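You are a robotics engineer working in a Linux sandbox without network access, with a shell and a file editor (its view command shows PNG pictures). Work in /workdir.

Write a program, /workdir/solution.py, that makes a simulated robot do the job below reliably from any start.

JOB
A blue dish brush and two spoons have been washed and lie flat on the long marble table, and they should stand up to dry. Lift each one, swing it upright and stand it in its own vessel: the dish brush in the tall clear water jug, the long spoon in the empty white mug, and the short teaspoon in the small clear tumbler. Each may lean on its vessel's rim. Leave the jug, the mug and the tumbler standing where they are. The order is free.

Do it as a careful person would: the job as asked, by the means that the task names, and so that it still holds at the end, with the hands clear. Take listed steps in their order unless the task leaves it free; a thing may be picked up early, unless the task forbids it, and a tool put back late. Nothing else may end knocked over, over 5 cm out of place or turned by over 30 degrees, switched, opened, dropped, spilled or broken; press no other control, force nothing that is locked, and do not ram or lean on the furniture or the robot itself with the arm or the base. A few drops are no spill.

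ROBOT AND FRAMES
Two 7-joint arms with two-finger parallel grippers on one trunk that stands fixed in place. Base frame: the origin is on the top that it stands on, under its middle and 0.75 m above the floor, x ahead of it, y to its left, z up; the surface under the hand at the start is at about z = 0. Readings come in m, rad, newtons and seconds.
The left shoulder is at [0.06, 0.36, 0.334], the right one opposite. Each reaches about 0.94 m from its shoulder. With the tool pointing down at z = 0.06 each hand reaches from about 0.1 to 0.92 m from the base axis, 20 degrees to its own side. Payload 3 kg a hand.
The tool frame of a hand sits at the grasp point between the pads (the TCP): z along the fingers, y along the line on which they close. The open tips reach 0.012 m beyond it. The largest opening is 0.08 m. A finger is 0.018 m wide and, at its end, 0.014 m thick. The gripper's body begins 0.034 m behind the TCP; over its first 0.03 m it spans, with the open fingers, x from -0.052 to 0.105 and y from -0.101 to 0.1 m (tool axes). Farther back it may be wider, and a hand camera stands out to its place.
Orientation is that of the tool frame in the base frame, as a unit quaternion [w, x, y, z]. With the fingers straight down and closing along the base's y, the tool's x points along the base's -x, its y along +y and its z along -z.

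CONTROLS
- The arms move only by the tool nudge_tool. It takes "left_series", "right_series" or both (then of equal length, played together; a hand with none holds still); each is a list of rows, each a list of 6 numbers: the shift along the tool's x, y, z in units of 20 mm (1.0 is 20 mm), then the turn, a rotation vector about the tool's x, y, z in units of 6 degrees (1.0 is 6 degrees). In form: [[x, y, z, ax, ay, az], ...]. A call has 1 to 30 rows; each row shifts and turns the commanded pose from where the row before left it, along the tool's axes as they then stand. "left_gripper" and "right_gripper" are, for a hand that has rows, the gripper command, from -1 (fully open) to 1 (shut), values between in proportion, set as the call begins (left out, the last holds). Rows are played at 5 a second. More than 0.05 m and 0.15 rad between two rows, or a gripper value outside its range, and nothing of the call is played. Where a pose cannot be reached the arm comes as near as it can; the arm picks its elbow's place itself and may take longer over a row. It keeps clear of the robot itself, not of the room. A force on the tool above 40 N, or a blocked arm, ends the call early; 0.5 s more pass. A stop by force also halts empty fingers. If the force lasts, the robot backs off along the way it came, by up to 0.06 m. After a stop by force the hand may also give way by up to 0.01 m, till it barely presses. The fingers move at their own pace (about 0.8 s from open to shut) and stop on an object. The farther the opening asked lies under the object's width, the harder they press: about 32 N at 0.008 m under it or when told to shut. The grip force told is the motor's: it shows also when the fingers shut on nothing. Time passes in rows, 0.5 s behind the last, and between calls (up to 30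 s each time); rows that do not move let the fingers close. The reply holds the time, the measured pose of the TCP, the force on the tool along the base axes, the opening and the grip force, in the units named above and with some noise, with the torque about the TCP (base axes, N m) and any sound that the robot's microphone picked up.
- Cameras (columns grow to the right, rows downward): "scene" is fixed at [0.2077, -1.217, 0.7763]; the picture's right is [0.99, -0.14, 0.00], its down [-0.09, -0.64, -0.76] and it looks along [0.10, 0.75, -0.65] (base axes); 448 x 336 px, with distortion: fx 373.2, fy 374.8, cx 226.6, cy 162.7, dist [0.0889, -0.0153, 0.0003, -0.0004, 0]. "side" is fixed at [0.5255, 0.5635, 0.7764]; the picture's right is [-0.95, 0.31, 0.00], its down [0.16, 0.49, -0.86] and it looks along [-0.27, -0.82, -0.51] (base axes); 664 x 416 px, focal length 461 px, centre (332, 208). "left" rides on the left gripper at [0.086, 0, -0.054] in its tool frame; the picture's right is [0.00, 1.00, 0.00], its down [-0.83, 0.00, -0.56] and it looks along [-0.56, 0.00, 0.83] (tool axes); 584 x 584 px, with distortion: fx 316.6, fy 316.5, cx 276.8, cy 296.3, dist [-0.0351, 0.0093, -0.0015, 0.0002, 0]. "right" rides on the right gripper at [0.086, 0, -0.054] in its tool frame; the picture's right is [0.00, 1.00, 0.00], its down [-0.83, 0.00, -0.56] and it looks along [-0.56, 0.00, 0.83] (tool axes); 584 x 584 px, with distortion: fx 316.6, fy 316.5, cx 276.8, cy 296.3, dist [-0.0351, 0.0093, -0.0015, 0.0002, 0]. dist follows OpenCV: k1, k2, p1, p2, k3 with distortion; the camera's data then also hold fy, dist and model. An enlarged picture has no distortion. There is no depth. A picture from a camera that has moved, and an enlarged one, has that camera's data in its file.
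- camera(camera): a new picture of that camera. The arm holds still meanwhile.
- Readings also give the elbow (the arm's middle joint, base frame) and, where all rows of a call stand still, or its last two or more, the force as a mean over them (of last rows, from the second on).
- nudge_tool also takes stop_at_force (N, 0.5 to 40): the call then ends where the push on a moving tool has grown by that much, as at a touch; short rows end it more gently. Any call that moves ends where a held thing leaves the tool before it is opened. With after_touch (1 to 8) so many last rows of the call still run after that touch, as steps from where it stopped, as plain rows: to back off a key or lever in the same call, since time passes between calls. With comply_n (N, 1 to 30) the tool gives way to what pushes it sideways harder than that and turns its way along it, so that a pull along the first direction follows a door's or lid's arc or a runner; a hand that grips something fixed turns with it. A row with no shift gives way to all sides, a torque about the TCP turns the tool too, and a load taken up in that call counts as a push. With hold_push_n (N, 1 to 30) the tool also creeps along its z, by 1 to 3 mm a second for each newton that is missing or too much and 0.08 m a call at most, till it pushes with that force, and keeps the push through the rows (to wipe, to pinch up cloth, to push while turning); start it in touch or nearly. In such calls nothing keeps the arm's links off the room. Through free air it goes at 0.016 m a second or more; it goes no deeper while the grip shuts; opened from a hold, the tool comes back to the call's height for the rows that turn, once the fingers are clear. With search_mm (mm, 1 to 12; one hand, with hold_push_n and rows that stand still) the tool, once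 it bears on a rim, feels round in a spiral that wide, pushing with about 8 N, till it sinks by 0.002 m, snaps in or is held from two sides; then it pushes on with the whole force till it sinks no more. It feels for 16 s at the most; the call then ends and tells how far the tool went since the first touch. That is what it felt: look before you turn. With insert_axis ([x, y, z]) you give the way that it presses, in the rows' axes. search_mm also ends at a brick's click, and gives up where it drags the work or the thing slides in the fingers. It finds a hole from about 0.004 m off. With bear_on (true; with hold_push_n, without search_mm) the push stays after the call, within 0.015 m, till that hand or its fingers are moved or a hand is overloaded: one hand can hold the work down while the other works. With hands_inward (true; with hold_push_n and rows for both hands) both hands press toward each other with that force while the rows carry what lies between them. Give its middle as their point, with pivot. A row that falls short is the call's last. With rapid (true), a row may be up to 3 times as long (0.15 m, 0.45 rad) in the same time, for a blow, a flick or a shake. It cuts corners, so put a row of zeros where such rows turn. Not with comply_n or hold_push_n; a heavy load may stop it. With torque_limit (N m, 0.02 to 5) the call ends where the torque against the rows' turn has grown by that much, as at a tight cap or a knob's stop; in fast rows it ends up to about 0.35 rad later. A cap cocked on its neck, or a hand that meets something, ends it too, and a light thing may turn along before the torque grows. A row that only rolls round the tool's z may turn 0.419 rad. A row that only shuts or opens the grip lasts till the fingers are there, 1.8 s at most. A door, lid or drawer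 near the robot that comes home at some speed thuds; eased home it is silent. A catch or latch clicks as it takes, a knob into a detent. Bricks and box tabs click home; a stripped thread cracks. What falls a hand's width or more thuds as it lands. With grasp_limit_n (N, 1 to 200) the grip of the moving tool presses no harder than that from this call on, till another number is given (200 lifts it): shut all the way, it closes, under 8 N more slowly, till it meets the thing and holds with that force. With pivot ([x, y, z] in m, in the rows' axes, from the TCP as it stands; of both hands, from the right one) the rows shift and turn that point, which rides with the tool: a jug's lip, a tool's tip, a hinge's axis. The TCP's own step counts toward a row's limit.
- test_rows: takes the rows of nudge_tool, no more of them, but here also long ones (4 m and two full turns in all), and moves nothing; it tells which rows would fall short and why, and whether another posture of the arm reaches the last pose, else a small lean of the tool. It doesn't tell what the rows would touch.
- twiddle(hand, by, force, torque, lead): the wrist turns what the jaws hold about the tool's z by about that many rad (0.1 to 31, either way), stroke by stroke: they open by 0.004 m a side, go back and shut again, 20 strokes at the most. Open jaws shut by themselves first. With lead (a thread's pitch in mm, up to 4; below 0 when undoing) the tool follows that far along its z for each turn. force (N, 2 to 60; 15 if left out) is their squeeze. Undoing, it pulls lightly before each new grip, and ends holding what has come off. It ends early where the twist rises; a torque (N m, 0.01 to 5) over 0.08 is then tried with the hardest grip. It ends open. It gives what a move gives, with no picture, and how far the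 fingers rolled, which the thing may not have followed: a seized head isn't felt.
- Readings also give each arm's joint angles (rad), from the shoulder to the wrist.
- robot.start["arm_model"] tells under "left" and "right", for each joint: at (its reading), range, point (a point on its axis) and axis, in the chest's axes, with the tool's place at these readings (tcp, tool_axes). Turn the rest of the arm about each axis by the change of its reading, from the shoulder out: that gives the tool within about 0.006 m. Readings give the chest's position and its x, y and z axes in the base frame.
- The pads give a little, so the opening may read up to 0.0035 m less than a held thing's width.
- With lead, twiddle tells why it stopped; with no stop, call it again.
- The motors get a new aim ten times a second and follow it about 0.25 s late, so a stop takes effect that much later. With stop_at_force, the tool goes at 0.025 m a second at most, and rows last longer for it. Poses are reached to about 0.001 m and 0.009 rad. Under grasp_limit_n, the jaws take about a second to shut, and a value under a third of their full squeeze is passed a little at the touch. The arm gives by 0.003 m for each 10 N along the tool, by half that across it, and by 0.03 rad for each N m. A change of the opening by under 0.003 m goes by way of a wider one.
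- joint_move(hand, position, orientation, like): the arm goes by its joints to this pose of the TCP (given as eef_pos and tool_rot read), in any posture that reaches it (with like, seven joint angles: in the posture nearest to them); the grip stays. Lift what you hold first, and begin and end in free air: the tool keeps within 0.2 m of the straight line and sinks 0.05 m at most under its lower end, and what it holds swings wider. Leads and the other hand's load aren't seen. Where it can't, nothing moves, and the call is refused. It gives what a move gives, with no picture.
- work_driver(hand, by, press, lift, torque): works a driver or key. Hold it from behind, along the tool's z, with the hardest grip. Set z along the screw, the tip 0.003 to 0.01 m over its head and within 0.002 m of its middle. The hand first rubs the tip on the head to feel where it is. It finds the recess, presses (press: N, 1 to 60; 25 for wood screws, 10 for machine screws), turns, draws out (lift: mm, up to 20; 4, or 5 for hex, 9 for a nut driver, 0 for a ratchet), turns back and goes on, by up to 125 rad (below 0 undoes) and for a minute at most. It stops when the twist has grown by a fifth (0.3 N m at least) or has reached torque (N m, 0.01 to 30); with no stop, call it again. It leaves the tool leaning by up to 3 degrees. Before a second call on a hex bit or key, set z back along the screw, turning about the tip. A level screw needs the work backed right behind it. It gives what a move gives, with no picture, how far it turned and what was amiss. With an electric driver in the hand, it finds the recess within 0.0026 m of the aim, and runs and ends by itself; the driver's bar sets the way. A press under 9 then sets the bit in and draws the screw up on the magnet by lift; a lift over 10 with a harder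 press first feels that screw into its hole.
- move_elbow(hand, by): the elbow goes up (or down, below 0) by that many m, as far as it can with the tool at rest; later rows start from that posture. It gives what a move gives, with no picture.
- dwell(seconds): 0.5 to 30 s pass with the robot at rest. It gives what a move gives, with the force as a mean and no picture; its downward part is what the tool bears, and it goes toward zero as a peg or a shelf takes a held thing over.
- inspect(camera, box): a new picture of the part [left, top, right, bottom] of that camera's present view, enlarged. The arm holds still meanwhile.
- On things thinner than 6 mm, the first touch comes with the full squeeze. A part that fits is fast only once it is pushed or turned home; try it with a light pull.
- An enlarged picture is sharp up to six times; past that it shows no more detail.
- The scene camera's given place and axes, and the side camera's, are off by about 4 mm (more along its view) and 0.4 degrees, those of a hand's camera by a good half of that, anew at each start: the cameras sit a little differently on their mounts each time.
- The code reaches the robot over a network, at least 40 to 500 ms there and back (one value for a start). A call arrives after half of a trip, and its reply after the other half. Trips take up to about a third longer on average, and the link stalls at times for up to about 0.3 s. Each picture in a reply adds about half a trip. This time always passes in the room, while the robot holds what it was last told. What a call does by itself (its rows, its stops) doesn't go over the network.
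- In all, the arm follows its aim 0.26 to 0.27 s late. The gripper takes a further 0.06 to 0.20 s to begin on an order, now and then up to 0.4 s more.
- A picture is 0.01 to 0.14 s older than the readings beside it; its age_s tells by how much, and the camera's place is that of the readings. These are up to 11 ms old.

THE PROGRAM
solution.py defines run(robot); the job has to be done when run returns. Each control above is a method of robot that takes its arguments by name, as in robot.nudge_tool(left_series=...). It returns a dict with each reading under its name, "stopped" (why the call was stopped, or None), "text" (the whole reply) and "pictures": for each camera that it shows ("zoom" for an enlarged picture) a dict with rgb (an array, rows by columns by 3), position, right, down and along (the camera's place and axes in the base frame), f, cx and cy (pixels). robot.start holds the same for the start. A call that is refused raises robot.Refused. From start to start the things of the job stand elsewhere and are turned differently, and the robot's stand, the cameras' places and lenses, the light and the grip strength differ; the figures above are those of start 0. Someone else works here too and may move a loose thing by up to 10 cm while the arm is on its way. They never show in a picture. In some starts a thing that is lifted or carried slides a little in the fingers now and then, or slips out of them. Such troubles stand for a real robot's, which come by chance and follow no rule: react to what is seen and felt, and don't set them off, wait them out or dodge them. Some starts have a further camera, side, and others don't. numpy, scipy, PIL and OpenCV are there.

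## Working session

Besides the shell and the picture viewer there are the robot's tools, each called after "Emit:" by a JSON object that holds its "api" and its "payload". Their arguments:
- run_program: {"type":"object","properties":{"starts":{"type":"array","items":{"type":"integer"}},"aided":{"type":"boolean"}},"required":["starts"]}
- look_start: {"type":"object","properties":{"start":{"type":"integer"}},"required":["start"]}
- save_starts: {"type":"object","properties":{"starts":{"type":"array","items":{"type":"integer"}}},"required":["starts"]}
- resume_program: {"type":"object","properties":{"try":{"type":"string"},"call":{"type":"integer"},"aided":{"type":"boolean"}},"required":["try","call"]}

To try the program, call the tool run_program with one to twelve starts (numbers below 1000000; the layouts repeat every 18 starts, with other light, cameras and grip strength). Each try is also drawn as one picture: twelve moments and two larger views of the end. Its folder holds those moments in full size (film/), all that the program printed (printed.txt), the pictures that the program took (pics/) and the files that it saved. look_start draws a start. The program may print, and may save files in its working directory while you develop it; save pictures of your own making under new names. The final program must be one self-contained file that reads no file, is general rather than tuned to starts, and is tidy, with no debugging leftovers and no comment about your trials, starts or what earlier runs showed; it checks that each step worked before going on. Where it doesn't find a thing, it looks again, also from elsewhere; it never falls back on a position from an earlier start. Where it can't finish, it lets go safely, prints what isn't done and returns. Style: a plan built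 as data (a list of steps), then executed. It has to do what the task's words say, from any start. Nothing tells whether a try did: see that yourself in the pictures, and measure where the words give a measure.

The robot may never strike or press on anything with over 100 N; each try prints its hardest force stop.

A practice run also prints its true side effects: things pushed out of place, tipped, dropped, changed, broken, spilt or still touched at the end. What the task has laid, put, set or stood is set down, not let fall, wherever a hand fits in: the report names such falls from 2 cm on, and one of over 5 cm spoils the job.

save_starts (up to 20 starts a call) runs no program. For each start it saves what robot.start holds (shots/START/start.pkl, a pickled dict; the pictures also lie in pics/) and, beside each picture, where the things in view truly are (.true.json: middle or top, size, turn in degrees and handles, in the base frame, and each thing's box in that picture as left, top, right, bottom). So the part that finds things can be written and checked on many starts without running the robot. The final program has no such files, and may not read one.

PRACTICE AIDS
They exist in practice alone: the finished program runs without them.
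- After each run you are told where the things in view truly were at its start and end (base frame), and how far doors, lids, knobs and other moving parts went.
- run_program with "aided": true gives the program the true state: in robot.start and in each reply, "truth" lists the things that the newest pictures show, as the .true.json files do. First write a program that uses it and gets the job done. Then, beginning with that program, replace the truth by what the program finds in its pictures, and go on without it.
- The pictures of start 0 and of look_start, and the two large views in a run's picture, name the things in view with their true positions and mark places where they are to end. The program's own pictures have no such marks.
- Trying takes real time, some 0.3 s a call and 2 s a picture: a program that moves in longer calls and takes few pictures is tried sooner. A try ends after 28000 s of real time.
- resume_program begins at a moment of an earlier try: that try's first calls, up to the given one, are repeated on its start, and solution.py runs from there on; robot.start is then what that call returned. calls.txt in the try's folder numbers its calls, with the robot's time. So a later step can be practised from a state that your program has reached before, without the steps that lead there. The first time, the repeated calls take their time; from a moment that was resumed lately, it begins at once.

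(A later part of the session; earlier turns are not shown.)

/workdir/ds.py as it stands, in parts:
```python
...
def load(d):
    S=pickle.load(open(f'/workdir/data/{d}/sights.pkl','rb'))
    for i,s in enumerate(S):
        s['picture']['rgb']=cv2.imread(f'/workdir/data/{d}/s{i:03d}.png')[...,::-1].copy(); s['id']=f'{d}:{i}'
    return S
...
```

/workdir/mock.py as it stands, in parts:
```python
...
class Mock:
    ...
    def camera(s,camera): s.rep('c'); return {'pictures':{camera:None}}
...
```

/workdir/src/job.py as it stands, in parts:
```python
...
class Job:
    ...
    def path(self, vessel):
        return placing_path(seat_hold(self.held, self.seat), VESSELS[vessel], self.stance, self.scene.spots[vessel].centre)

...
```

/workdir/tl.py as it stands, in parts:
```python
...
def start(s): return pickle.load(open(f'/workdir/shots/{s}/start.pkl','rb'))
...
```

View /tmp/a.png

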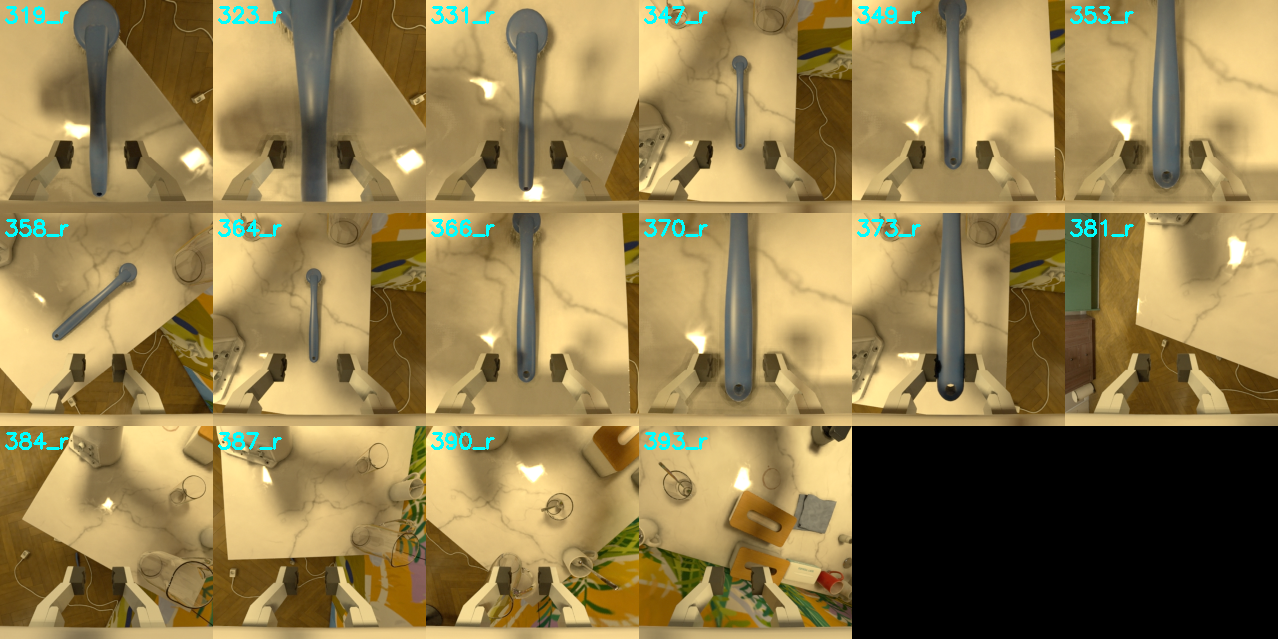

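```bash
cd /workdir; python3 - <<'E'
import json
for n in ('353','358','370','373','381'):
    d=json.load(open(f'runs/051_start504/pics/{n}_right.json')); print(n,{k:d[k] for k in d if k in('position','along','down')})
E
grep -n "inset\|def route\|def travel\|class Space\|load" src/plan.py src/body.py src/kin.py src/room.py | cut -c1-220; grep -n "def travel" -A28 src/job.py
```

```text
353 {'position': [0.0907, -0.6343, 0.1142], 'down': [-0.9757, -0.1153, -0.1861], 'along': [0.1847, 0.0225, -0.9826]}
358 {'position': [0.116, -0.6351, 0.2766], 'down': [-0.5821, -0.8125, 0.031], 'along': [0.125, -0.1271, -0.984]}
370 {'position': [0.0886, -0.6343, 0.1143], 'down': [-0.9765, -0.1128, -0.184], 'along': [0.1825, 0.0235, -0.983]}
373 {'position': [0.0876, -0.6346, 0.3085], 'down': [-0.9759, -0.112, -0.1872], 'along': [0.186, 0.0211, -0.9823]}
381 {'position': [0.2441, -0.6402, 0.3147], 'down': [0.2475, -0.9616, 0.1188], 'along': [-0.5124, -0.234, -0.8263]}
src/plan.py:66:def load_of(name, seat):
src/body.py:82:class Space:
src/body.py:85:    def __init__(self, arm, q, other_q, table, solids, width, load, shunned):
src/body.py:87:        parts = [BALLS, finger_balls(width)] + ([] if load is None else [np.c_[np.full(len(load), 7), load]])
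src/body.py:91:        self.load = np.arange(len(self.balls)) >= len(BALLS) + len(parts[1])
src/body.py:115:        """Gaps of the arm, and apart from those of its load, to each thing and to the robot itself."""
src/body.py:116:        gaps = [gap for which in ((self.link >= 1) & ~self.load, self.load) if which.any() for gap in self.fixed_gaps(places[:, which], which, margin)]
src/body.py:134:        """What is wished for: a wide berth round the vessels, which may have been moved; a load low and over open table."""
src/body.py:137:        if self.load.any():
src/body.py:138:            middle, hand = places[:, self.load].mean(1), places[:, self.tips & ~self.load].mean(1)
src/body.py:140:            wishes += [hand[:, 2] - middle[:, 2] + 0.02, ceiling - places[:, self.load, 2].min(1), self.table.inset(middle) - 0.1]
src/body.py:143:    def route(self, start, goal, margin, leeway, rng):
src/body.py:147:        ceiling = at_ends[:, self.load, 2].min(1, initial=1).max() + 0.07
src/room.py:20:    def inset(self, points):
243:    def travel(self, q):
244-        self.rig.travel(self.space(), q, self.check)
245-
246-    def move(self, poses, step=0.02, **options):
247-        self.check(self.rig.slide(self.arm, poses, step, **options))
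248-
249-    def creep(self, poses):
250-        self.move(poses, 0.005, stop_at_force=4)
251-
252-    def lose(self, name):
253-        """The held utensil is taken to be under where it was held, and in its vessel if that is near, till it is seen."""
254-        scene, (rot, pos) = self.scene, compose(self.rig.pose(self.arm), seated(name, self.seat))
255-        scene.held, scene.spots[name] = None, Spot(pos * [1, 1, 0], np.arctan2(rot[1, 0], rot[0, 0]))
256-        if np.linalg.norm(scene.spots[name].centre - scene.spots[HOMES[name]].centre) < 0.11:
257-            scene.stood.add(name)
258-        self.doubted.add(name)
259-
260-    def check(self, stopped=None):
261-        """What was held has to be in the hand still, and a move has to have come to its end."""
262-        if self.held and (self.rig.width(self.arm) < EMPTY or 'left the tool' in (self.rig.state['stopped'] or '')):
263-            name = self.held
264-            self.lose(name)
265-            raise Setback(f'the {name} slipped out of the fingers')
266-        if stopped:
267-            raise (self.bump if 'force' in stopped else Setback)(f'the {self.arm} hand did not get through: {stopped}')
268-
269-    def bump(self, trouble):
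270-        """The setback for a touch that was not expected: the vessels near the hand may have been moved."""
271-        hand = self.rig.pose(self.arm)[1] * [1, 1, 0]
```

```bash
cd /workdir; sed -n 128,190p src/body.py; grep -n "def travel" -A32 src/rig.py; sed -n 1,30p src/room.py; grep -n "def stances" -A32 src/plan.py; grep -n "def placing_path" -A22 src/plan.py; cat mock.py | head -80
```

```text
    def crowding(self, q):
        """How much the arm lacks of a wide berth in this posture."""
        return np.nan_to_num(np.maximum(-self.gaps(ball_places(self.arm, q, self.balls), 0.04), 0) ** 2, nan=1).sum()

    def care(self, places, ceiling):
        """What is wished for: a wide berth round the vessels, which may have been moved; a load low and over open table."""
        solids = np.array(self.solids)
        wishes = [(block_distance(places, solid + block((0, 0), 0, 0.09)) - self.radius).min(-1) - 0.02 for solid in solids[solids[:, 4:6].max(1) == 0]]
        if self.load.any():
            middle, hand = places[:, self.load].mean(1), places[:, self.tips & ~self.load].mean(1)
            wishes += [block_distance(middle * [1, 1, 0], solid) - 0.06 for solid in solids[solids[:, 4:6].min(1) > 0]]
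            wishes += [hand[:, 2] - middle[:, 2] + 0.02, ceiling - places[:, self.load, 2].min(1), self.table.inset(middle) - 0.1]
        return np.reshape(wishes, (-1, len(places))).T

    def route(self, start, goal, margin, leeway, rng):
        """Joint-space corners from start to goal, or None. What is asked of the way shrinks toward an end that lacks it."""
        ends = np.array([start, goal])
        at_ends = ball_places(self.arm, ends, self.balls)
        ceiling = at_ends[:, self.load, 2].min(1, initial=1).max() + 0.07

        def gaps(places):
            return np.c_[self.gaps(places, margin), self.care(places, ceiling) + leeway]

        lack = np.minimum(gaps(at_ends) - 0.004, 0)

        def free(q):
            places = ball_places(self.arm, q, self.balls)
            closeness = np.clip(1.25 - np.linalg.norm(places[:, None] - at_ends, axis=-1).max(-1, keepdims=True) / (0.1 + 3 * np.abs(lack)), 0, 1)
            return (gaps(places) >= (lack * closeness).min(1)).all(1)

        def clear(a, b):
            line = np.linspace(a, b, int(np.abs(a - b).max() / 0.035) + 2)
            return free(line[1::6]).all() and free(line).all()

        if clear(start, goal):
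            return [start, goal]
        nodes, known = ends, {(0, 1): False}
        for spread in np.linspace(0.3, 1.2, 14):
            share = np.clip(rng.uniform(-0.25, 1.25, (400, 1)), 0, 1)
            new = start + share * (goal - start)
            if len(nodes) > 200:
                parts = connected_components(csr_matrix(length), directed=False)[1]
                crowding = (apart < 1.0).sum(1) * np.bincount(parts)[parts] ** 0.5
                new = nodes[rng.choice(len(nodes), 400, p=(1 / crowding) / (1 / crowding).sum())]
            new = np.clip(new + spread * rng.uniform(0.3, 1, (400, 1)) * rng.normal(size=(400, 7)), LOW + 0.16, HIGH - 0.16)
            nodes = np.vstack([nodes, new[free(new)][:120]])
            apart = cross_distance(nodes * SWAY, nodes * SWAY)
            length = np.where(apart <= np.sort(apart, axis=1)[:, :15].max(1, keepdims=True), 0.01 + apart + apart ** 2, 0)
            for _ in range(120):
                for (i, j), good in known.items():
                    length[i, j] = length[j, i] = good * apart[i, j]
                before = dijkstra(csr_matrix(length), directed=False, indices=1, return_predecessors=True)[1]
                if before[0] < 0:
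                    break
                chain = [0]
                while chain[-1] != 1:
                    chain.append(before[chain[-1]])
                for edge in zip(chain, chain[1:]):
                    if edge not in known:
                        known[edge] = known[edge[::-1]] = clear(*nodes[list(edge)])
                if all(known[edge] for edge in zip(chain, chain[1:])):
                    return shortened(list(nodes[chain]), clear, rng)
128:    def travel(self, space, goal, check):
129-        """Takes the arm to these joint angles in short hops, with a check after each, planning anew where it strays."""
130-        arm = space.arm
131-        for _ in range(6):
132-            paths = (space.route(self.q(arm), goal, *demand, self.rng) for demand in ((TRAVEL, 0), (TRAVEL, 0.06), (TRAVEL / 2, 0.15)))
133-            path = next(filter(None, paths), None)
134-            if path is None:
135-                raise Setback(f'there is no clear way for the {arm} arm')
136-            hops = [q for a, b in zip(path, path[1:]) for q in np.linspace(a, b, int(np.abs(a - b).max() / 0.45) + 2)[1:]]
137-            for q in hops:
138-                check(self.hop(arm, q))
139-                if np.abs(np.subtract(*ball_places(arm, [q, self.q(arm)], BALLS[BALLS[:, 0] >= 2]))).max() > 0.03:
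140-                    break
141-            if q is hops[-1] and space.gap(self.q(arm)[None], 0)[0] > min(space.gap(goal[None], 0)[0] - 0.005, 0):
142-                return
143-        raise Setback(f'the {arm} arm does not keep to its way')
144-
145-
# ---------------------------------------------------------------- the table
class Table:
    """The table stands in a corner: one wall along its far side, the other beyond its left end."""
    HALF = np.array([0.38, 0.7])
    OPEN = 0.28  # from here on, the corner is crowded with other things

    def __init__(self, centre):
        self.centre = np.array([centre[0], centre[1], 0.0])
        self.facing = 1.0 if centre[0] > 0 else -1.0
        corners = self.place(np.array([[-1.2, -1.2], self.HALF + [0.028, 0.15]]))
        self.bounds = corners.min(0), corners.max(0) + 0.95 * UP

    def place(self, local):
        """From the table's own axes, x toward the wall and y toward the corner, to the base frame."""
        return self.centre + self.facing * np.pad(np.asarray(local, float), [(0, 0)] * (np.ndim(local) - 1) + [(0, 1)])

    def local(self, points):
        return self.facing * (np.asarray(points) - self.centre)[..., :2]

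    def inset(self, points):
        return (self.HALF - np.abs(self.local(points))).min(-1)

    def cells(self, size):
        x, y = (np.arange(size / 2 - half, half, size) for half in self.HALF)
        return self.place(np.stack(np.meshgrid(x, y), -1).reshape(-1, 2))


233:def stances(name, vessel, centre, bounds):
234-    """Ways of standing a utensil so that its handle keeps off the walls: its poses going in and when left, with their costs."""
235-    for toward, cost in ((0, 0), (180, 0), (60, 1), (-60, 1), (120, 1), (-120, 1)):
236-        poses = leanings(name, vessel, np.radians(toward))
237-        for yaw in np.radians(np.arange(0, 360, 12)):
238-            upright, slanting, leaning = (compose((turned(UP, yaw), 0 * UP), poses[k]) for k in (0, len(poses) // 2, -1))
239-            end = centre + leaning[1] + leaning[0] @ section(name, 0)[0]
240-            if np.minimum(end - bounds[0], bounds[1] - end)[:2].min() > 0.05:
241-                yield from (((upright, leaning), cost), ((upright, slanting), cost + 0.7), ((slanting, slanting), cost + 1.4))
242-
243-
244-def placing_path(hold, vessel, stance, centre):
245-    """From where the camera sees the rim to over it, down to the floor, over to the rim, and back off the handle."""
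246-    going, leaning = (shifted(compose(pose, hold), centre) for pose in stance)
247-    rise, back = (vessel.top - vessel.floor + OVER_RIM) * UP, 0.06 * -leaning[0][:, 2] + 0.02 * UP
248-    nod = max(np.arctan2(-going[0][2, 0], -going[0][2, 2]) - np.radians(12), 0)
249-    peek = going[0] @ turned([0, 1, 0], nod), going[1] + rise
250-    return [peek, *(shifted(going, share * rise) for share in (1, 0.4, 0)), *(shifted(leaning, share * back) for share in (0, 0.5, 1))]
251-
252-
244:def placing_path(hold, vessel, stance, centre):
245-    """From where the camera sees the rim to over it, down to the floor, over to the rim, and back off the handle."""
246-    going, leaning = (shifted(compose(pose, hold), centre) for pose in stance)
247-    rise, back = (vessel.top - vessel.floor + OVER_RIM) * UP, 0.06 * -leaning[0][:, 2] + 0.02 * UP
248-    nod = max(np.arctan2(-going[0][2, 0], -going[0][2, 2]) - np.radians(12), 0)
249-    peek = going[0] @ turned([0, 1, 0], nod), going[1] + rise
250-    return [peek, *(shifted(going, share * rise) for share in (1, 0.4, 0)), *(shifted(leaning, share * back) for share in (0, 0.5, 1))]
251-
252-
import os; os.environ['OMP_NUM_THREADS']=os.environ['OPENBLAS_NUM_THREADS']='1'
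from lay import *
import sys,time,io,contextlib,traceback
G=src('kin','cam','body','rig','things','plan','room','sight','shapes','eyes','dev','job','main'); globals().update(G)
TY={0:-.08,1:-.18,2:.03,3:.22,4:.27,5:.12,6:-.18,7:.02,8:.12,9:.13,10:.22,11:.23,12:-.08,13:.02,14:.12,15:-.08,16:-.18,17:-.08}
class Mock:
    class Refused(Exception): pass
    def __init__(s,k,seed=None):
        s.start=start(k); s.st={a:b for a,b in s.start.items() if a not in('pictures','text')}; s.W=layout(G,k)[0]; s.held=None; s.n=0; s.calls={}; s.done={}
        w=WALL.get(k,0.67); s.table=Table([w-0.38*np.sign(w),TY[k]])
        if seed is not None:
            rng=np.random.default_rng(seed*100+k)
            for n in rng.choice(list(s.W),2,replace=False):
                for _ in range(200):
                    sp=Spot(s.W[n].centre+heading(rng.uniform(0,7))*rng.uniform(0.04,0.1),s.W[n].yaw+rng.uniform(-.3,.3))
                    pts=np.array([sp.centre+heading(sp.yaw)*p[0] for p in sections(n,9)[0]]) if n in UTENSILS else sp.centre[None]; r=0.02 if n in UTENSILS else VESSELS[n].outer+0.005
                    sol=[x for m in s.W if m!=n for x in solids_of(m,s.W[m])]+Eyes.boxes(None,0,s.table)+[block((0,0),1,0.045),block((.06,.36),1,0.06),block((.06,-.36),1,0.06)]
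                    if min(block_distance(pts,x).min() for x in sol)>r and s.table.inset(pts).min()>r: s.W[n]=sp;break
    def setq(s,arm,q):
        R,p=tool_pose(arm,q); s.st[arm+'_joint angles']=list(q); s.st[arm+'_eef_pos']=list(p); s.st[arm+'_tool_rot']=list(np.roll(Rotation.from_matrix(R).as_quat(),1))
    def rep(s,k,stopped=None): s.calls[k]=s.calls.get(k,0)+1; return dict(s.st,stopped=stopped,text='')
    def joint_move(s,hand,position,orientation,like): s.setq(hand,np.array(like)); return s.rep('j')
    def play(s,arm,rows,guard=False):
        q=np.array(s.st[arm+'_joint angles']); R,p=tool_pose(arm,q)
        for r in rows:
            p=p+R@np.array(r[:3])*0.02; R=R@Rotation.from_rotvec(np.array(r[3:])*np.radians(6)).as_matrix()
            q2=follow(arm,q[None],R[None],p[None])[0]
            if not slack(q2)>0: return q,'short'
            q0,q=q,q2
            if guard==3 and s.held and s.held[2]:
                n,H,_=s.held; T=compose((R,p),inverse(H)); v=HOMES[n]
                if (T[1]+T[0]@section(n,length_of(n))[0])[2]<VESSELS[v].floor-0.0005 and r[2]!=0 and (R@r[:3])[2]<-0.9*np.linalg.norm(r[:3]): return q0,'as much as was asked'
        return q,None
    def test_rows(s,**kw):
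        (k,rows),=kw.items(); return {'text':'fall short' if s.play(k[:-7],rows)[1] else ''}
    def nudge_tool(s,**kw):
        arm='left' if 'left_series' in kw else 'right'; g=kw.get(arm+'_gripper'); pose=tool_pose(arm,np.array(s.st[arm+'_joint angles']))
        if g is not None and not (g==1 and s.held):
            s.st[arm+'_grip_width']=0.04*(1-g)
            if g==1:
                for n in UTENSILS:
                    if n not in s.W: continue
                    H=compose(inverse(lying(s.W[n])),pose); pts=sections(n,100)[0]; d=np.linalg.norm(pts-H[1],axis=1)
                    if d.min()<0.034:
                        back=d.argmin()/99*length_of(n); hang=0.012<back<{'spoon':0.066,'teaspoon':0.041,'dish brush':0.033}[n] and 0.6<H[0][0,2]<0.8
                        a=np.arctan2(H[0][0,1],-H[0][1,1]) if H[0][1,1]<0 else np.arctan2(-H[0][0,1],H[0][1,1]); c=pts[d.argmin()]; T=turned(UP,-a); H=compose((T,c-T@c),H); H=(H[0],H[1]*[1,0,1])
                        s.held=[n,H,None]; s.back=back; s.canhang=hang; s.st[arm+'_grip_width']=0.01
            elif s.held:
                n,H,hung=s.held; T=compose(pose,inverse(H)); s.held=None
                if hung: s.done[n]=T; del s.W[n]
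                else: s.W[n]=Spot(T[1]*[1,1,0],np.arctan2(T[0][1,0],T[0][0,0]))
        q,why=s.play(arm,kw[arm+'_series'],kw.get('stop_at_force'))
        if s.st[arm+'_grip_width']>.07 and kw.get('stop_at_force')==3 and len(kw[arm+'_series'])>5: why='as much as was asked'; q=np.array(s.st[arm+'_joint angles'])
        if kw.get('stop_at_force')==18:
            n=min(UTENSILS,key=lambda n:np.linalg.norm(s.W[n].centre-pose[1]) if n in s.W else 9); s.W[n]=s.W[n]._replace(centre=s.W[n].centre+(tool_pose(arm,q)[1]-pose[1])*[1,1,0])
        if kw.get('stop_at_force')==6:
            n=min(['spoon','teaspoon'],key=lambda n:np.linalg.norm(s.W[n].centre-pose[1]) if n in s.W else 9); s.raked=getattr(s,'raked',None) or (n,s.W[n].centre.copy(),pose[1].copy()); d=(tool_pose(arm,q)[1]-s.raked[2])*[1,1,0]
            s.W[n]=s.W[n]._replace(centre=s.raked[1]+2.1*d)
        else: s.raked=None
        s.setq(arm,q)
        if s.held and not s.held[2] and s.canhang and s.st[arm+'_eef_pos'][2]>0.09:
            s.seat=seat_of(s.held[0],Grasp(0,s.back,np.arcsin(s.held[1][0][0,2]),1,0))
            s.held[1:]=seat_hold(s.held[0],s.seat),True
        return s.rep('n',why if why!='short' else None)
    def camera(s,camera): s.rep('c'); return {'pictures':{camera:None}}
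class Eyes:
    def boxes(s,sights,table): return [block(table.place([0.12,-0.02]),0.095,0,(0.116,0.066),np.radians(-93)),block(table.place([0.295,0.05]),0.095,0,(0.116,0.066),np.radians(-88))]
class Blind:
    eye=np.zeros(3)
    shown=enlarged=None
    def __init__(s,pic,cam,st):
        if cam in OTHER: s.hand=tool_pose(cam,np.array(st[cam+'_joint angles'])); s.axes,s.eye=compose(s.hand,(CAMERA_AXES,CAMERA_PLACE))
    def sample(s,_,c):
        l=(c-s.eye)@s.axes; return (np.abs(l[:,0])<0.8*l[:,2])&(l[:,1]>-0.8*l[:,2])&(l[:,1]<0.3*l[:,2])
    def hide(s,*a): pass
    def box_round(s,*a): pass
def stub(r):
    G.update(Sight=Blind,find_patches=lambda s,t,tint,top,least:Eyes.boxes(0,0,t) if top>0.05 else [block(t.place([0.009,0.225]),0.01,0,(0.081,0.097),0.21)],find=lambda n,*a:Match(1,1,r.W.get(n)) if n in r.W else Match(0,0,None),match=lambda n,*a:Match(1,1,r.W.get(n)),standing=lambda n,*a:float(n in r.done),seat_seen=lambda *a:(r.seat,1))
_route=Space.route
def route(s,a,b,m,l,rng):
```

```bash
cd /workdir && cat > solution.py <<'E'
def run(robot):
    print(robot.start['text'][:1500])
    for cam in ('scene', 'right'):
        print([t for t in robot.camera(camera=cam).get('truth', []) if 'brush' in str(t)])
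E
```

```text
(no output)
```

Emit:
{"api": "resume_program", "payload": {"try": "051_start504", "call": 331, "aided": true}}

```text
start 504: the program ran to its end; ended at 600 s after 2 calls; force stops 0; side effects: brush on the floor; picture: runs/052_start504/film.png
truly, at the start (base frame, m): dish brush middle [0.211, -0.695, 0.02], turned -42.0 degrees; water jug middle [0.461, -0.672, 0.105], turned 49.0 degrees; spoon middle [0.222, -0.05, 0.009], turned 9.0 degrees; mug middle [0.61, -0.465, 0.048], turned 72.0 degrees; teaspoon middle [0.167, -0.152, 0.007], turned 26.0 degrees; tumbler middle [0.413, -0.396, 0.046], turned -134.0 degrees; bamboo lid middle [0.41, -0.1, 0.085], turned -93.0 degrees; bamboo lid middle [0.585, -0.03, 0.085], turned -88.0 degrees; tissue middle [0.407, -0.1, 0.068]; tissue box middle [0.41, -0.1, 0.041], turned -93.0 degrees; tissue box middle [0.585, -0.03, 0.041], turned -88.0 degrees
truly, at the end (base frame, m): dish brush middle [0.145, -1.026, -0.738], turned -59.0 degrees; water jug middle [0.461, -0.672, 0.105], turned 49.0 degrees; spoon middle [0.63, -0.468, 0.095], turned -148.0 degrees; mug middle [0.61, -0.465, 0.048], turned 72.0 degrees; teaspoon middle [0.402, -0.404, 0.067], turned 57.0 degrees; tumbler middle [0.413, -0.396, 0.046], turned -134.0 degrees
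time: 599.2
left_eef_pos: [0.398, 0.3599, 0.5155]
left_tool_rot: [0.021, -0.001, 1.0, 0.002]
left_force: [0.4, 0.4, 0.1]
left_ft_torque: [0.01, 0.03, 0.01]
left_grip_width: 0.0355
left_finger_force: 0.1
left_joint angles: [0.002, -0.702, 0.0, 2.251, -0.002, 1.548, 0.003]
left_elbow: [-0.082, 0.3615, 0.6292]
right_eef_pos: [0.1486, -0.7139, 0.3904]
right_tool_rot: [0.129, 0.581, 0.781, 0.189]
right_force: [0.6, -0.3, 0.0]
right_ft_torque: [-0.03, 0.05, -0.02]
right_grip_width: 0.0
right_finger_force: 27.4
right_joint angles: [0.206, 1.131, -2.241, 2.356, 1.023, 2.075, -0.997]
right_elbow: [0.3322, -0.3692, 0.517]
chest position: [0.0002, -0.0, 0.334]
chest axes: [[1.0, 0.0, 0.0], [0.0, 1.0, -0.0001], [0.0, 0.0001, 1.0]]
heard: thud
[{'name': 'dish brush', 'centre': [0.177, -1.085, -0.529], 'size': [0.25, 0.05, 0.039], 'yaw': -72.0, 'tilt': 101, 'foot_top_z': [-0.65, -0.408], 'handles': [[0.162, -1.056, -0.474]]}]
[{'name': 'dish brush', 'centre': [0.151, -1.019, -0.737], 'size': [0.25, 0.05, 0.039], 'yaw': -50.0, 'tilt': 172, 'foot_top_z': [-0.775, -0.7], 'handles': [[0.11, -0.969, -0.74]]}]
```

```bash
cd /workdir && cp final_v3.py solution.py && cmp solution.py runs/051_start504/solution.py && echo restored
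```

```text
restored
```

```bash
cd /workdir && export OMP_NUM_THREADS=1 && python3 - <<'E'
import re,cv2,numpy as np
ims=[]
for s in range(500,512):
    d=f'runs/051_start{s}'
    seq=''.join(l.split()[3][0] for l in open(d+'/calls.txt'))
    lifts=[m.end() for m in re.finditer(r'nnnci?n{2,3}c(?=i?j)',seq)]
    print(s,len(lifts),[(e,re.sub(r'j+',lambda m:f'j{len(m.group())}',seq[e:e+34])[:16]) for e in lifts])
    im=cv2.imread(d+'/film.png')[600:1000,53:587]
    im=(255*(im/255.)**0.7).astype('uint8'); cv2.putText(im,str(s),(5,28),0,1,(255,255,0),2); ims.append(im)
cv2.imwrite('/tmp/b.png',np.vstack([np.hstack(ims[i:i+3]) for i in range(0,12,3)]))
E
cmp solution.py runs/051_start511/solution.py && echo final_in_place; grep -n "#" solution.py | cut -c1-150 | head -50
```

```text
500 3 [(113, 'j7ctnctnnncnnnnn'), (184, 'j5ctnctnnncnnnnn'), (309, 'j9ctnctnnncnnnnn')]
501 3 [(100, 'j6ctnctnnncnnnnn'), (169, 'j7ctnctnnncnnnnn'), (271, 'j7ctnctnnncnnnnn')]
502 3 [(127, 'j6ctnctnnncnnnnn'), (193, 'j7ctnctnnncnnnnn'), (258, 'j9ctnctnnncnnnnn')]
503 3 [(81, 'j8ctnctnnncnnnnn'), (158, 'j7ctnctnnncnnnnn'), (242, 'j9ctnctnnncnnnnn')]
504 3 [(97, 'j18ctnctnnncnnnn'), (240, 'j7ctnctnnncnnnnn'), (328, 'j3nj2cj2cj2cj2cj')]
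505 5 [(344, 'j8ctnctnnncnnnnn'), (432, 'j2nj1cij2cij3cij'), (565, 'j5ctnctnnncnnnnn'), (722, 'j7cnj6nnnj1cj2cn'), (759, 'j7ctnctnnncnnnnn')]
506 3 [(141, 'j7ctnctnnncnnnnn'), (369, 'j6ctnctnnncnnnnn'), (574, 'j9ctnctnnncnnnnn')]
507 3 [(70, 'j9ctnctnnncnnnnn'), (148, 'j7ctnctnnncnnnnn'), (250, 'j7ctnctnnncnnnnn')]
508 3 [(70, 'j6ctnctnnncnnnnn'), (137, 'j7ctnctnnncnnnnn'), (210, 'j4ctnctnnncnnnnn')]
509 3 [(85, 'j6ctnctnnncnnnnn'), (161, 'j8ctnctnnncnnnnn'), (264, 'j7ctnctnnncnnnnn')]
510 3 [(90, 'j4ctnctnnncnnnnn'), (183, 'j4ctnctnnncnnnnn'), (245, 'j10ctnctnnncnnnn')]
511 3 [(66, 'j8ctnctnnncnnnnn'), (206, 'j4ctnctnnncnnnnn'), (263, 'j7ctnctnnncnnnnn')]
final_in_place
19:# ---------------------------------------------------------------- kinematics
20:# The right arm is modelled; the left one is its mirror image.
110:# ---------------------------------------------------------------- cameras
139:# ---------------------------------------------------------------- the robot's body and the room
144:# Balls that fill the links and the hand: link, place in its frame, radius.
161:# Rods (one end, the other, radius): the mast with its foot and head.
165:# The drums that make up an arm's foot: x, y on either side, radius, bottom and top.
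167:SWAY = np.array([1, 1.2, 0.9, 1, 0.6, 0.6, 0.35])  # how much each joint moves the arm
346:# ---------------------------------------------------------------- driving the arms
489:# ---------------------------------------------------------------- the things of the job
490:# A utensil's frame: x toward its bowl or head, z up as it lies, the origin on the table under its middle.
491:# spine: place along x, half width, height of the middle, half thickness, height where it is widest.
492:# grips: distances from the handle's end, best first; lies: the turns about its length at which it can come to rest.
505:# Heights of the rim and the floor, radii of the opening and the body, the handle's reach from the axis.
579:# ---------------------------------------------------------------- grasps and placings
580:# A pose is a rotation matrix and a position; a hold is the tool's pose in a utensil's frame.
581:# back: from the handle's end; tilt: of the fingers toward the bowl; side: 1 with the camera toward the bowl;
582:# skew: the turn that the closing fingers take out.
584:# How a utensil sits between the pads: the pivot, in the tool's frame, lies this far back from the handle's end;
585:# pitch is its angle to the fingers, roll its turn about itself, skew its angle to the pads.
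831:# ---------------------------------------------------------------- the table
835:    OPEN = 0.28  # from here on, the corner is crowded with other things
858:# ---------------------------------------------------------------- pictures of the table
1040:# ---------------------------------------------------------------- how the things look
1041:# Kinds of edge, as mixtures of the cues: runs this way, faintly darker inside, much darker inside, dark line, bluer inside.
1043:# Rings that show on a vessel: radius, height, kind, and how far a spout stands out opposite the handle.
1046:# How well a thing agrees with its edges in a clear picture.
1099:# ---------------------------------------------------------------- finding the things
1100:# quality: how well the edges that are in view agree, one in a clear picture; view: how much was in view, one for a whole and near sight.
1249:    for turn in range(4) if name in SPOONS else (0, 1, 3):  # of the brush only the handle shows, which looks alike upside down
1266:# ---------------------------------------------------------------- the job
1268:EMPTY, ON_EDGE = 0.0005, 0.0032  # openings under which the fingers hold nothing, or a spoon by its thin side
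1269:BRINK = 0.13  # what lies nearer to the table's edge is moved inward before it is lifted
1370:        if name not in SPOONS:  # which fit under an arm's foot
1489:    # ------------------------------------------------------------ moving
1565:    # ------------------------------------------------------------ looking
1690:        if name == 'teaspoon' and 'spoon' in self.doubted - self.done:  # or else the long spoon could be taken for it
1733:    # ------------------------------------------------------------ handling
1955:# ---------------------------------------------------------------- the plan
```

View /tmp/b.png

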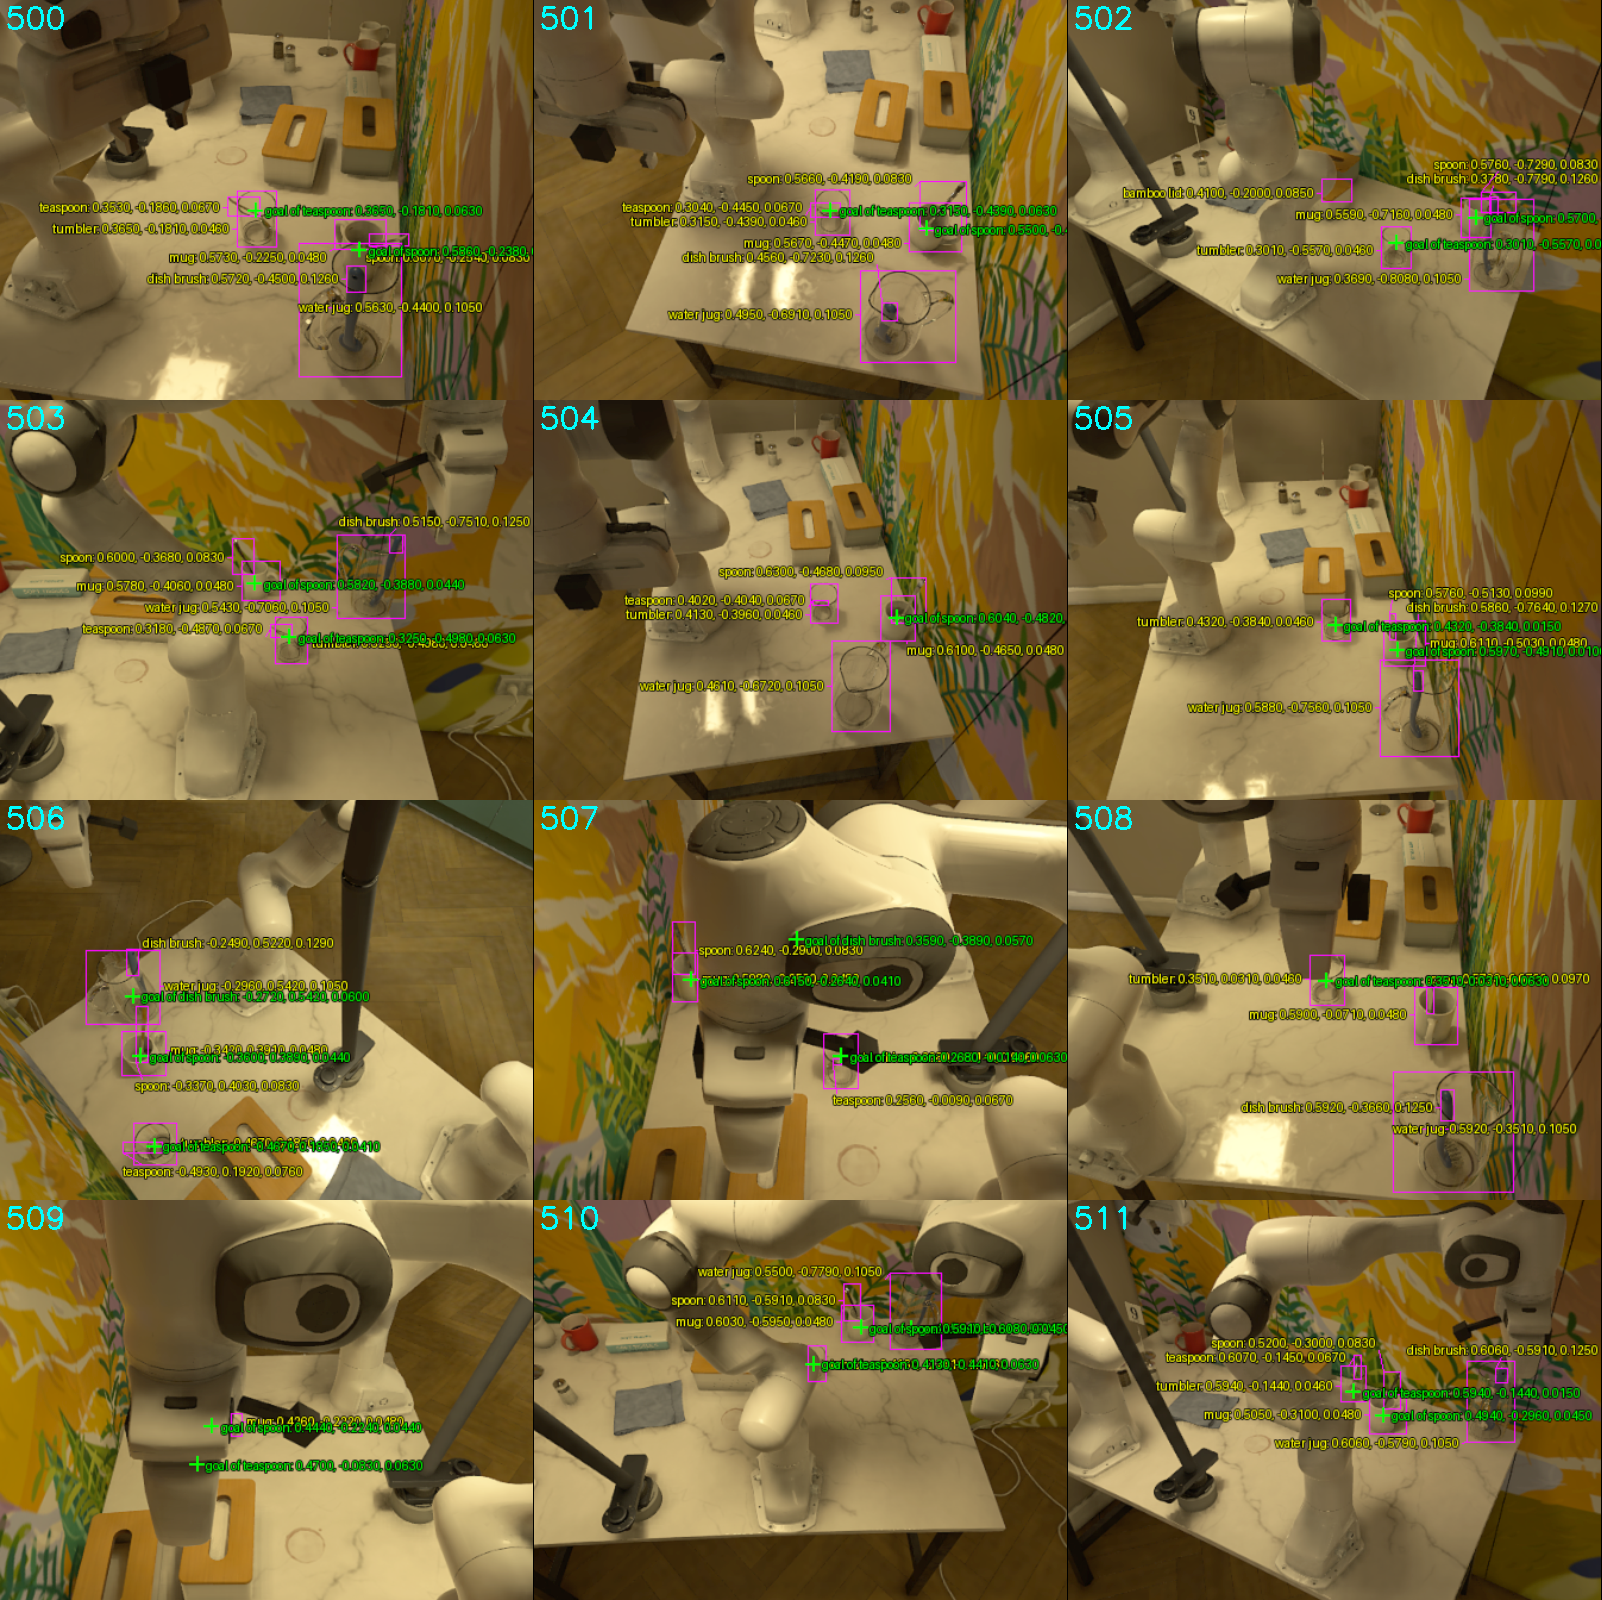

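```bash
cd /workdir && export OMP_NUM_THREADS=1 && python3 - <<'E'
import glob,cv2,numpy as np,os
d='runs/051_start505'
calls=[int(l.split()[0]) for l in open(d+'/calls.txt') if l.split()[3] in('camera','inspect')]
fs=[f for f in sorted(glob.glob(d+'/pics/*.png')) if not os.path.basename(f).startswith('000')]
print(len(calls),len(fs))
ims=[]
for c,f in zip(calls,fs):
    if 428<=c<=447 or 718<=c<=768:
        im=cv2.resize(cv2.imread(f),(260,260),interpolation=cv2.INTER_AREA); im=(255*(im/255.)**0.7).astype('uint8'); cv2.putText(im,str(c),(5,25),0,.8,(255,255,0),2); ims.append(im)
while len(ims)%6: ims.append(0*ims[0])
cv2.imwrite('/tmp/a.png',np.vstack([np.hstack(ims[i:i+6]) for i in range(0,len(ims),6)]))
E
tail -48 solution.py
```

```text
152 152
        self.let_go(UTENSILS[self.held].opening)


# ---------------------------------------------------------------- the plan
FETCH, STAND = (Job.make_room, Job.lift), (Job.bring, Job.lower, Job.release)
PLAN = [(name, vessel, FETCH + STAND) for name, vessel in HOMES.items()]


def attempt(step, *arguments, times=1):
    """Tries a step up to so many times; tells what went wrong the last time, or None once it works."""
    for left in reversed(range(times)):
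        try:
            return step(*arguments)
        except Setback as setback:
            if not left:
                return setback


def work_through(job):
    """Carries out the plan. A task that is set back starts anew, or waits for the others; tells the last trouble of each."""
    tries, waiting, troubles = dict.fromkeys(HOMES, 16), set(), {}
    while pending := [task for task in PLAN if task[0] not in job.done and tries[task[0]] > 0]:
        if all(task[0] in waiting for task in pending):
            tries.update({name: tries[name] - 2 for name in waiting})
            waiting.clear()
        name, vessel, steps = next(task for task in pending if task[0] not in waiting)
        tries[name] -= 1
        setbacks = (attempt(step, job, name, vessel) for step in steps if not (job.held and step in FETCH))
        troubles[name] = next(filter(None, setbacks), None)
        if troubles[name]:
            keep = tries[name] % 2 and tries[name] > 0 and not isinstance(troubles[name], PoorHold)
            attempt(job.recover, name if keep else None, times=3)
        if name in job.done:
            waiting.clear()
        elif not job.held and (isinstance(troubles[name], NoRoom) or tries[name] % 4 == 0):
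            waiting.add(name)
        if job.held and tries[name] <= 0:
            attempt(job.abandon)
    return troubles


def run(robot):
    job = Job(robot)
    unseen = attempt(job.survey, times=3)
    troubles = dict.fromkeys(HOMES, unseen) if unseen else work_through(job)
    attempt(job.finish, times=2)
    for name, vessel, _ in PLAN:
        print(f'The {name} stands in the {vessel}.' if name in job.done else f'Not done: the {name} is not in the {vessel}, as {troubles.get(name)}.')
```

View /tmp/a.png

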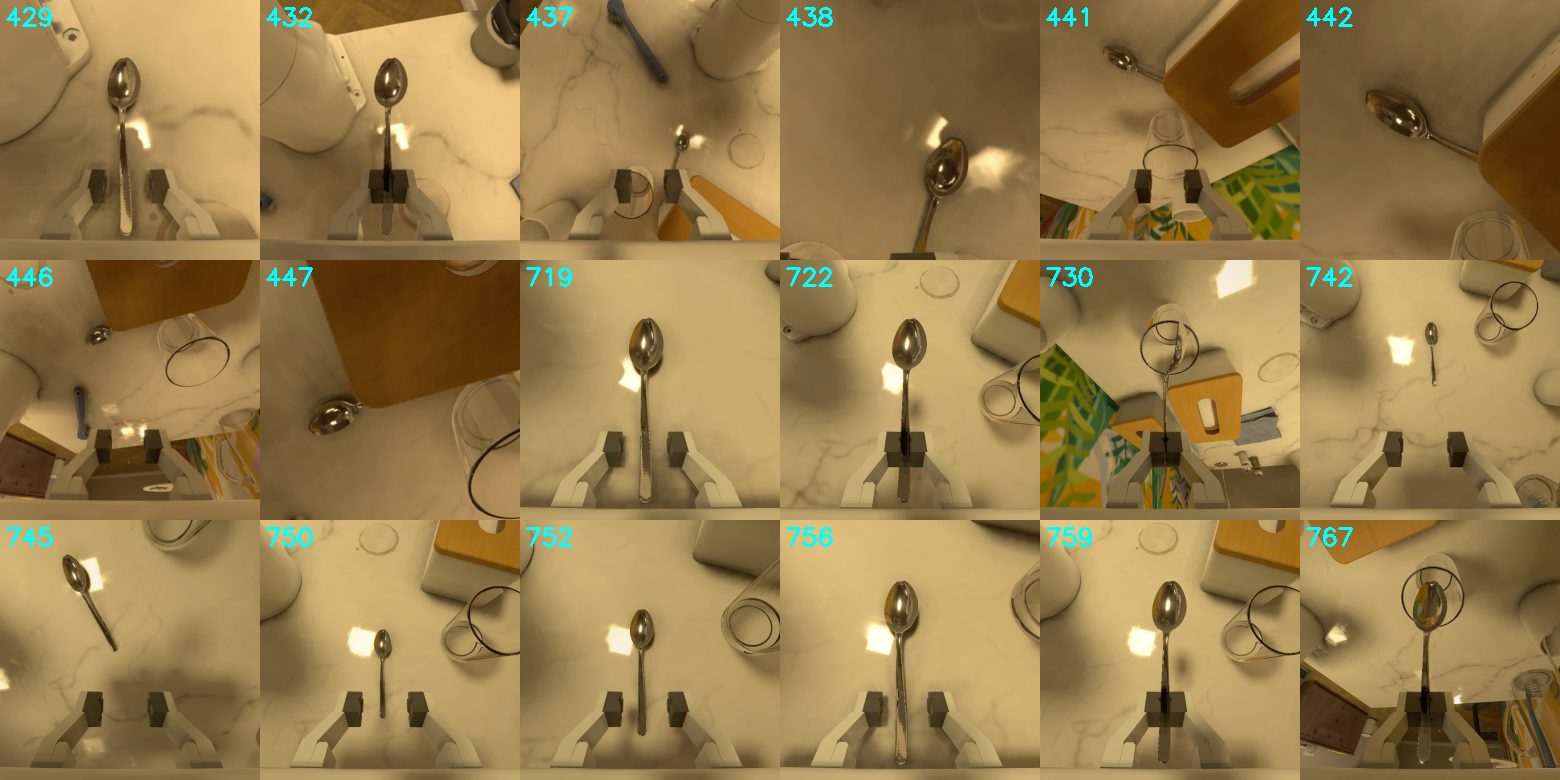

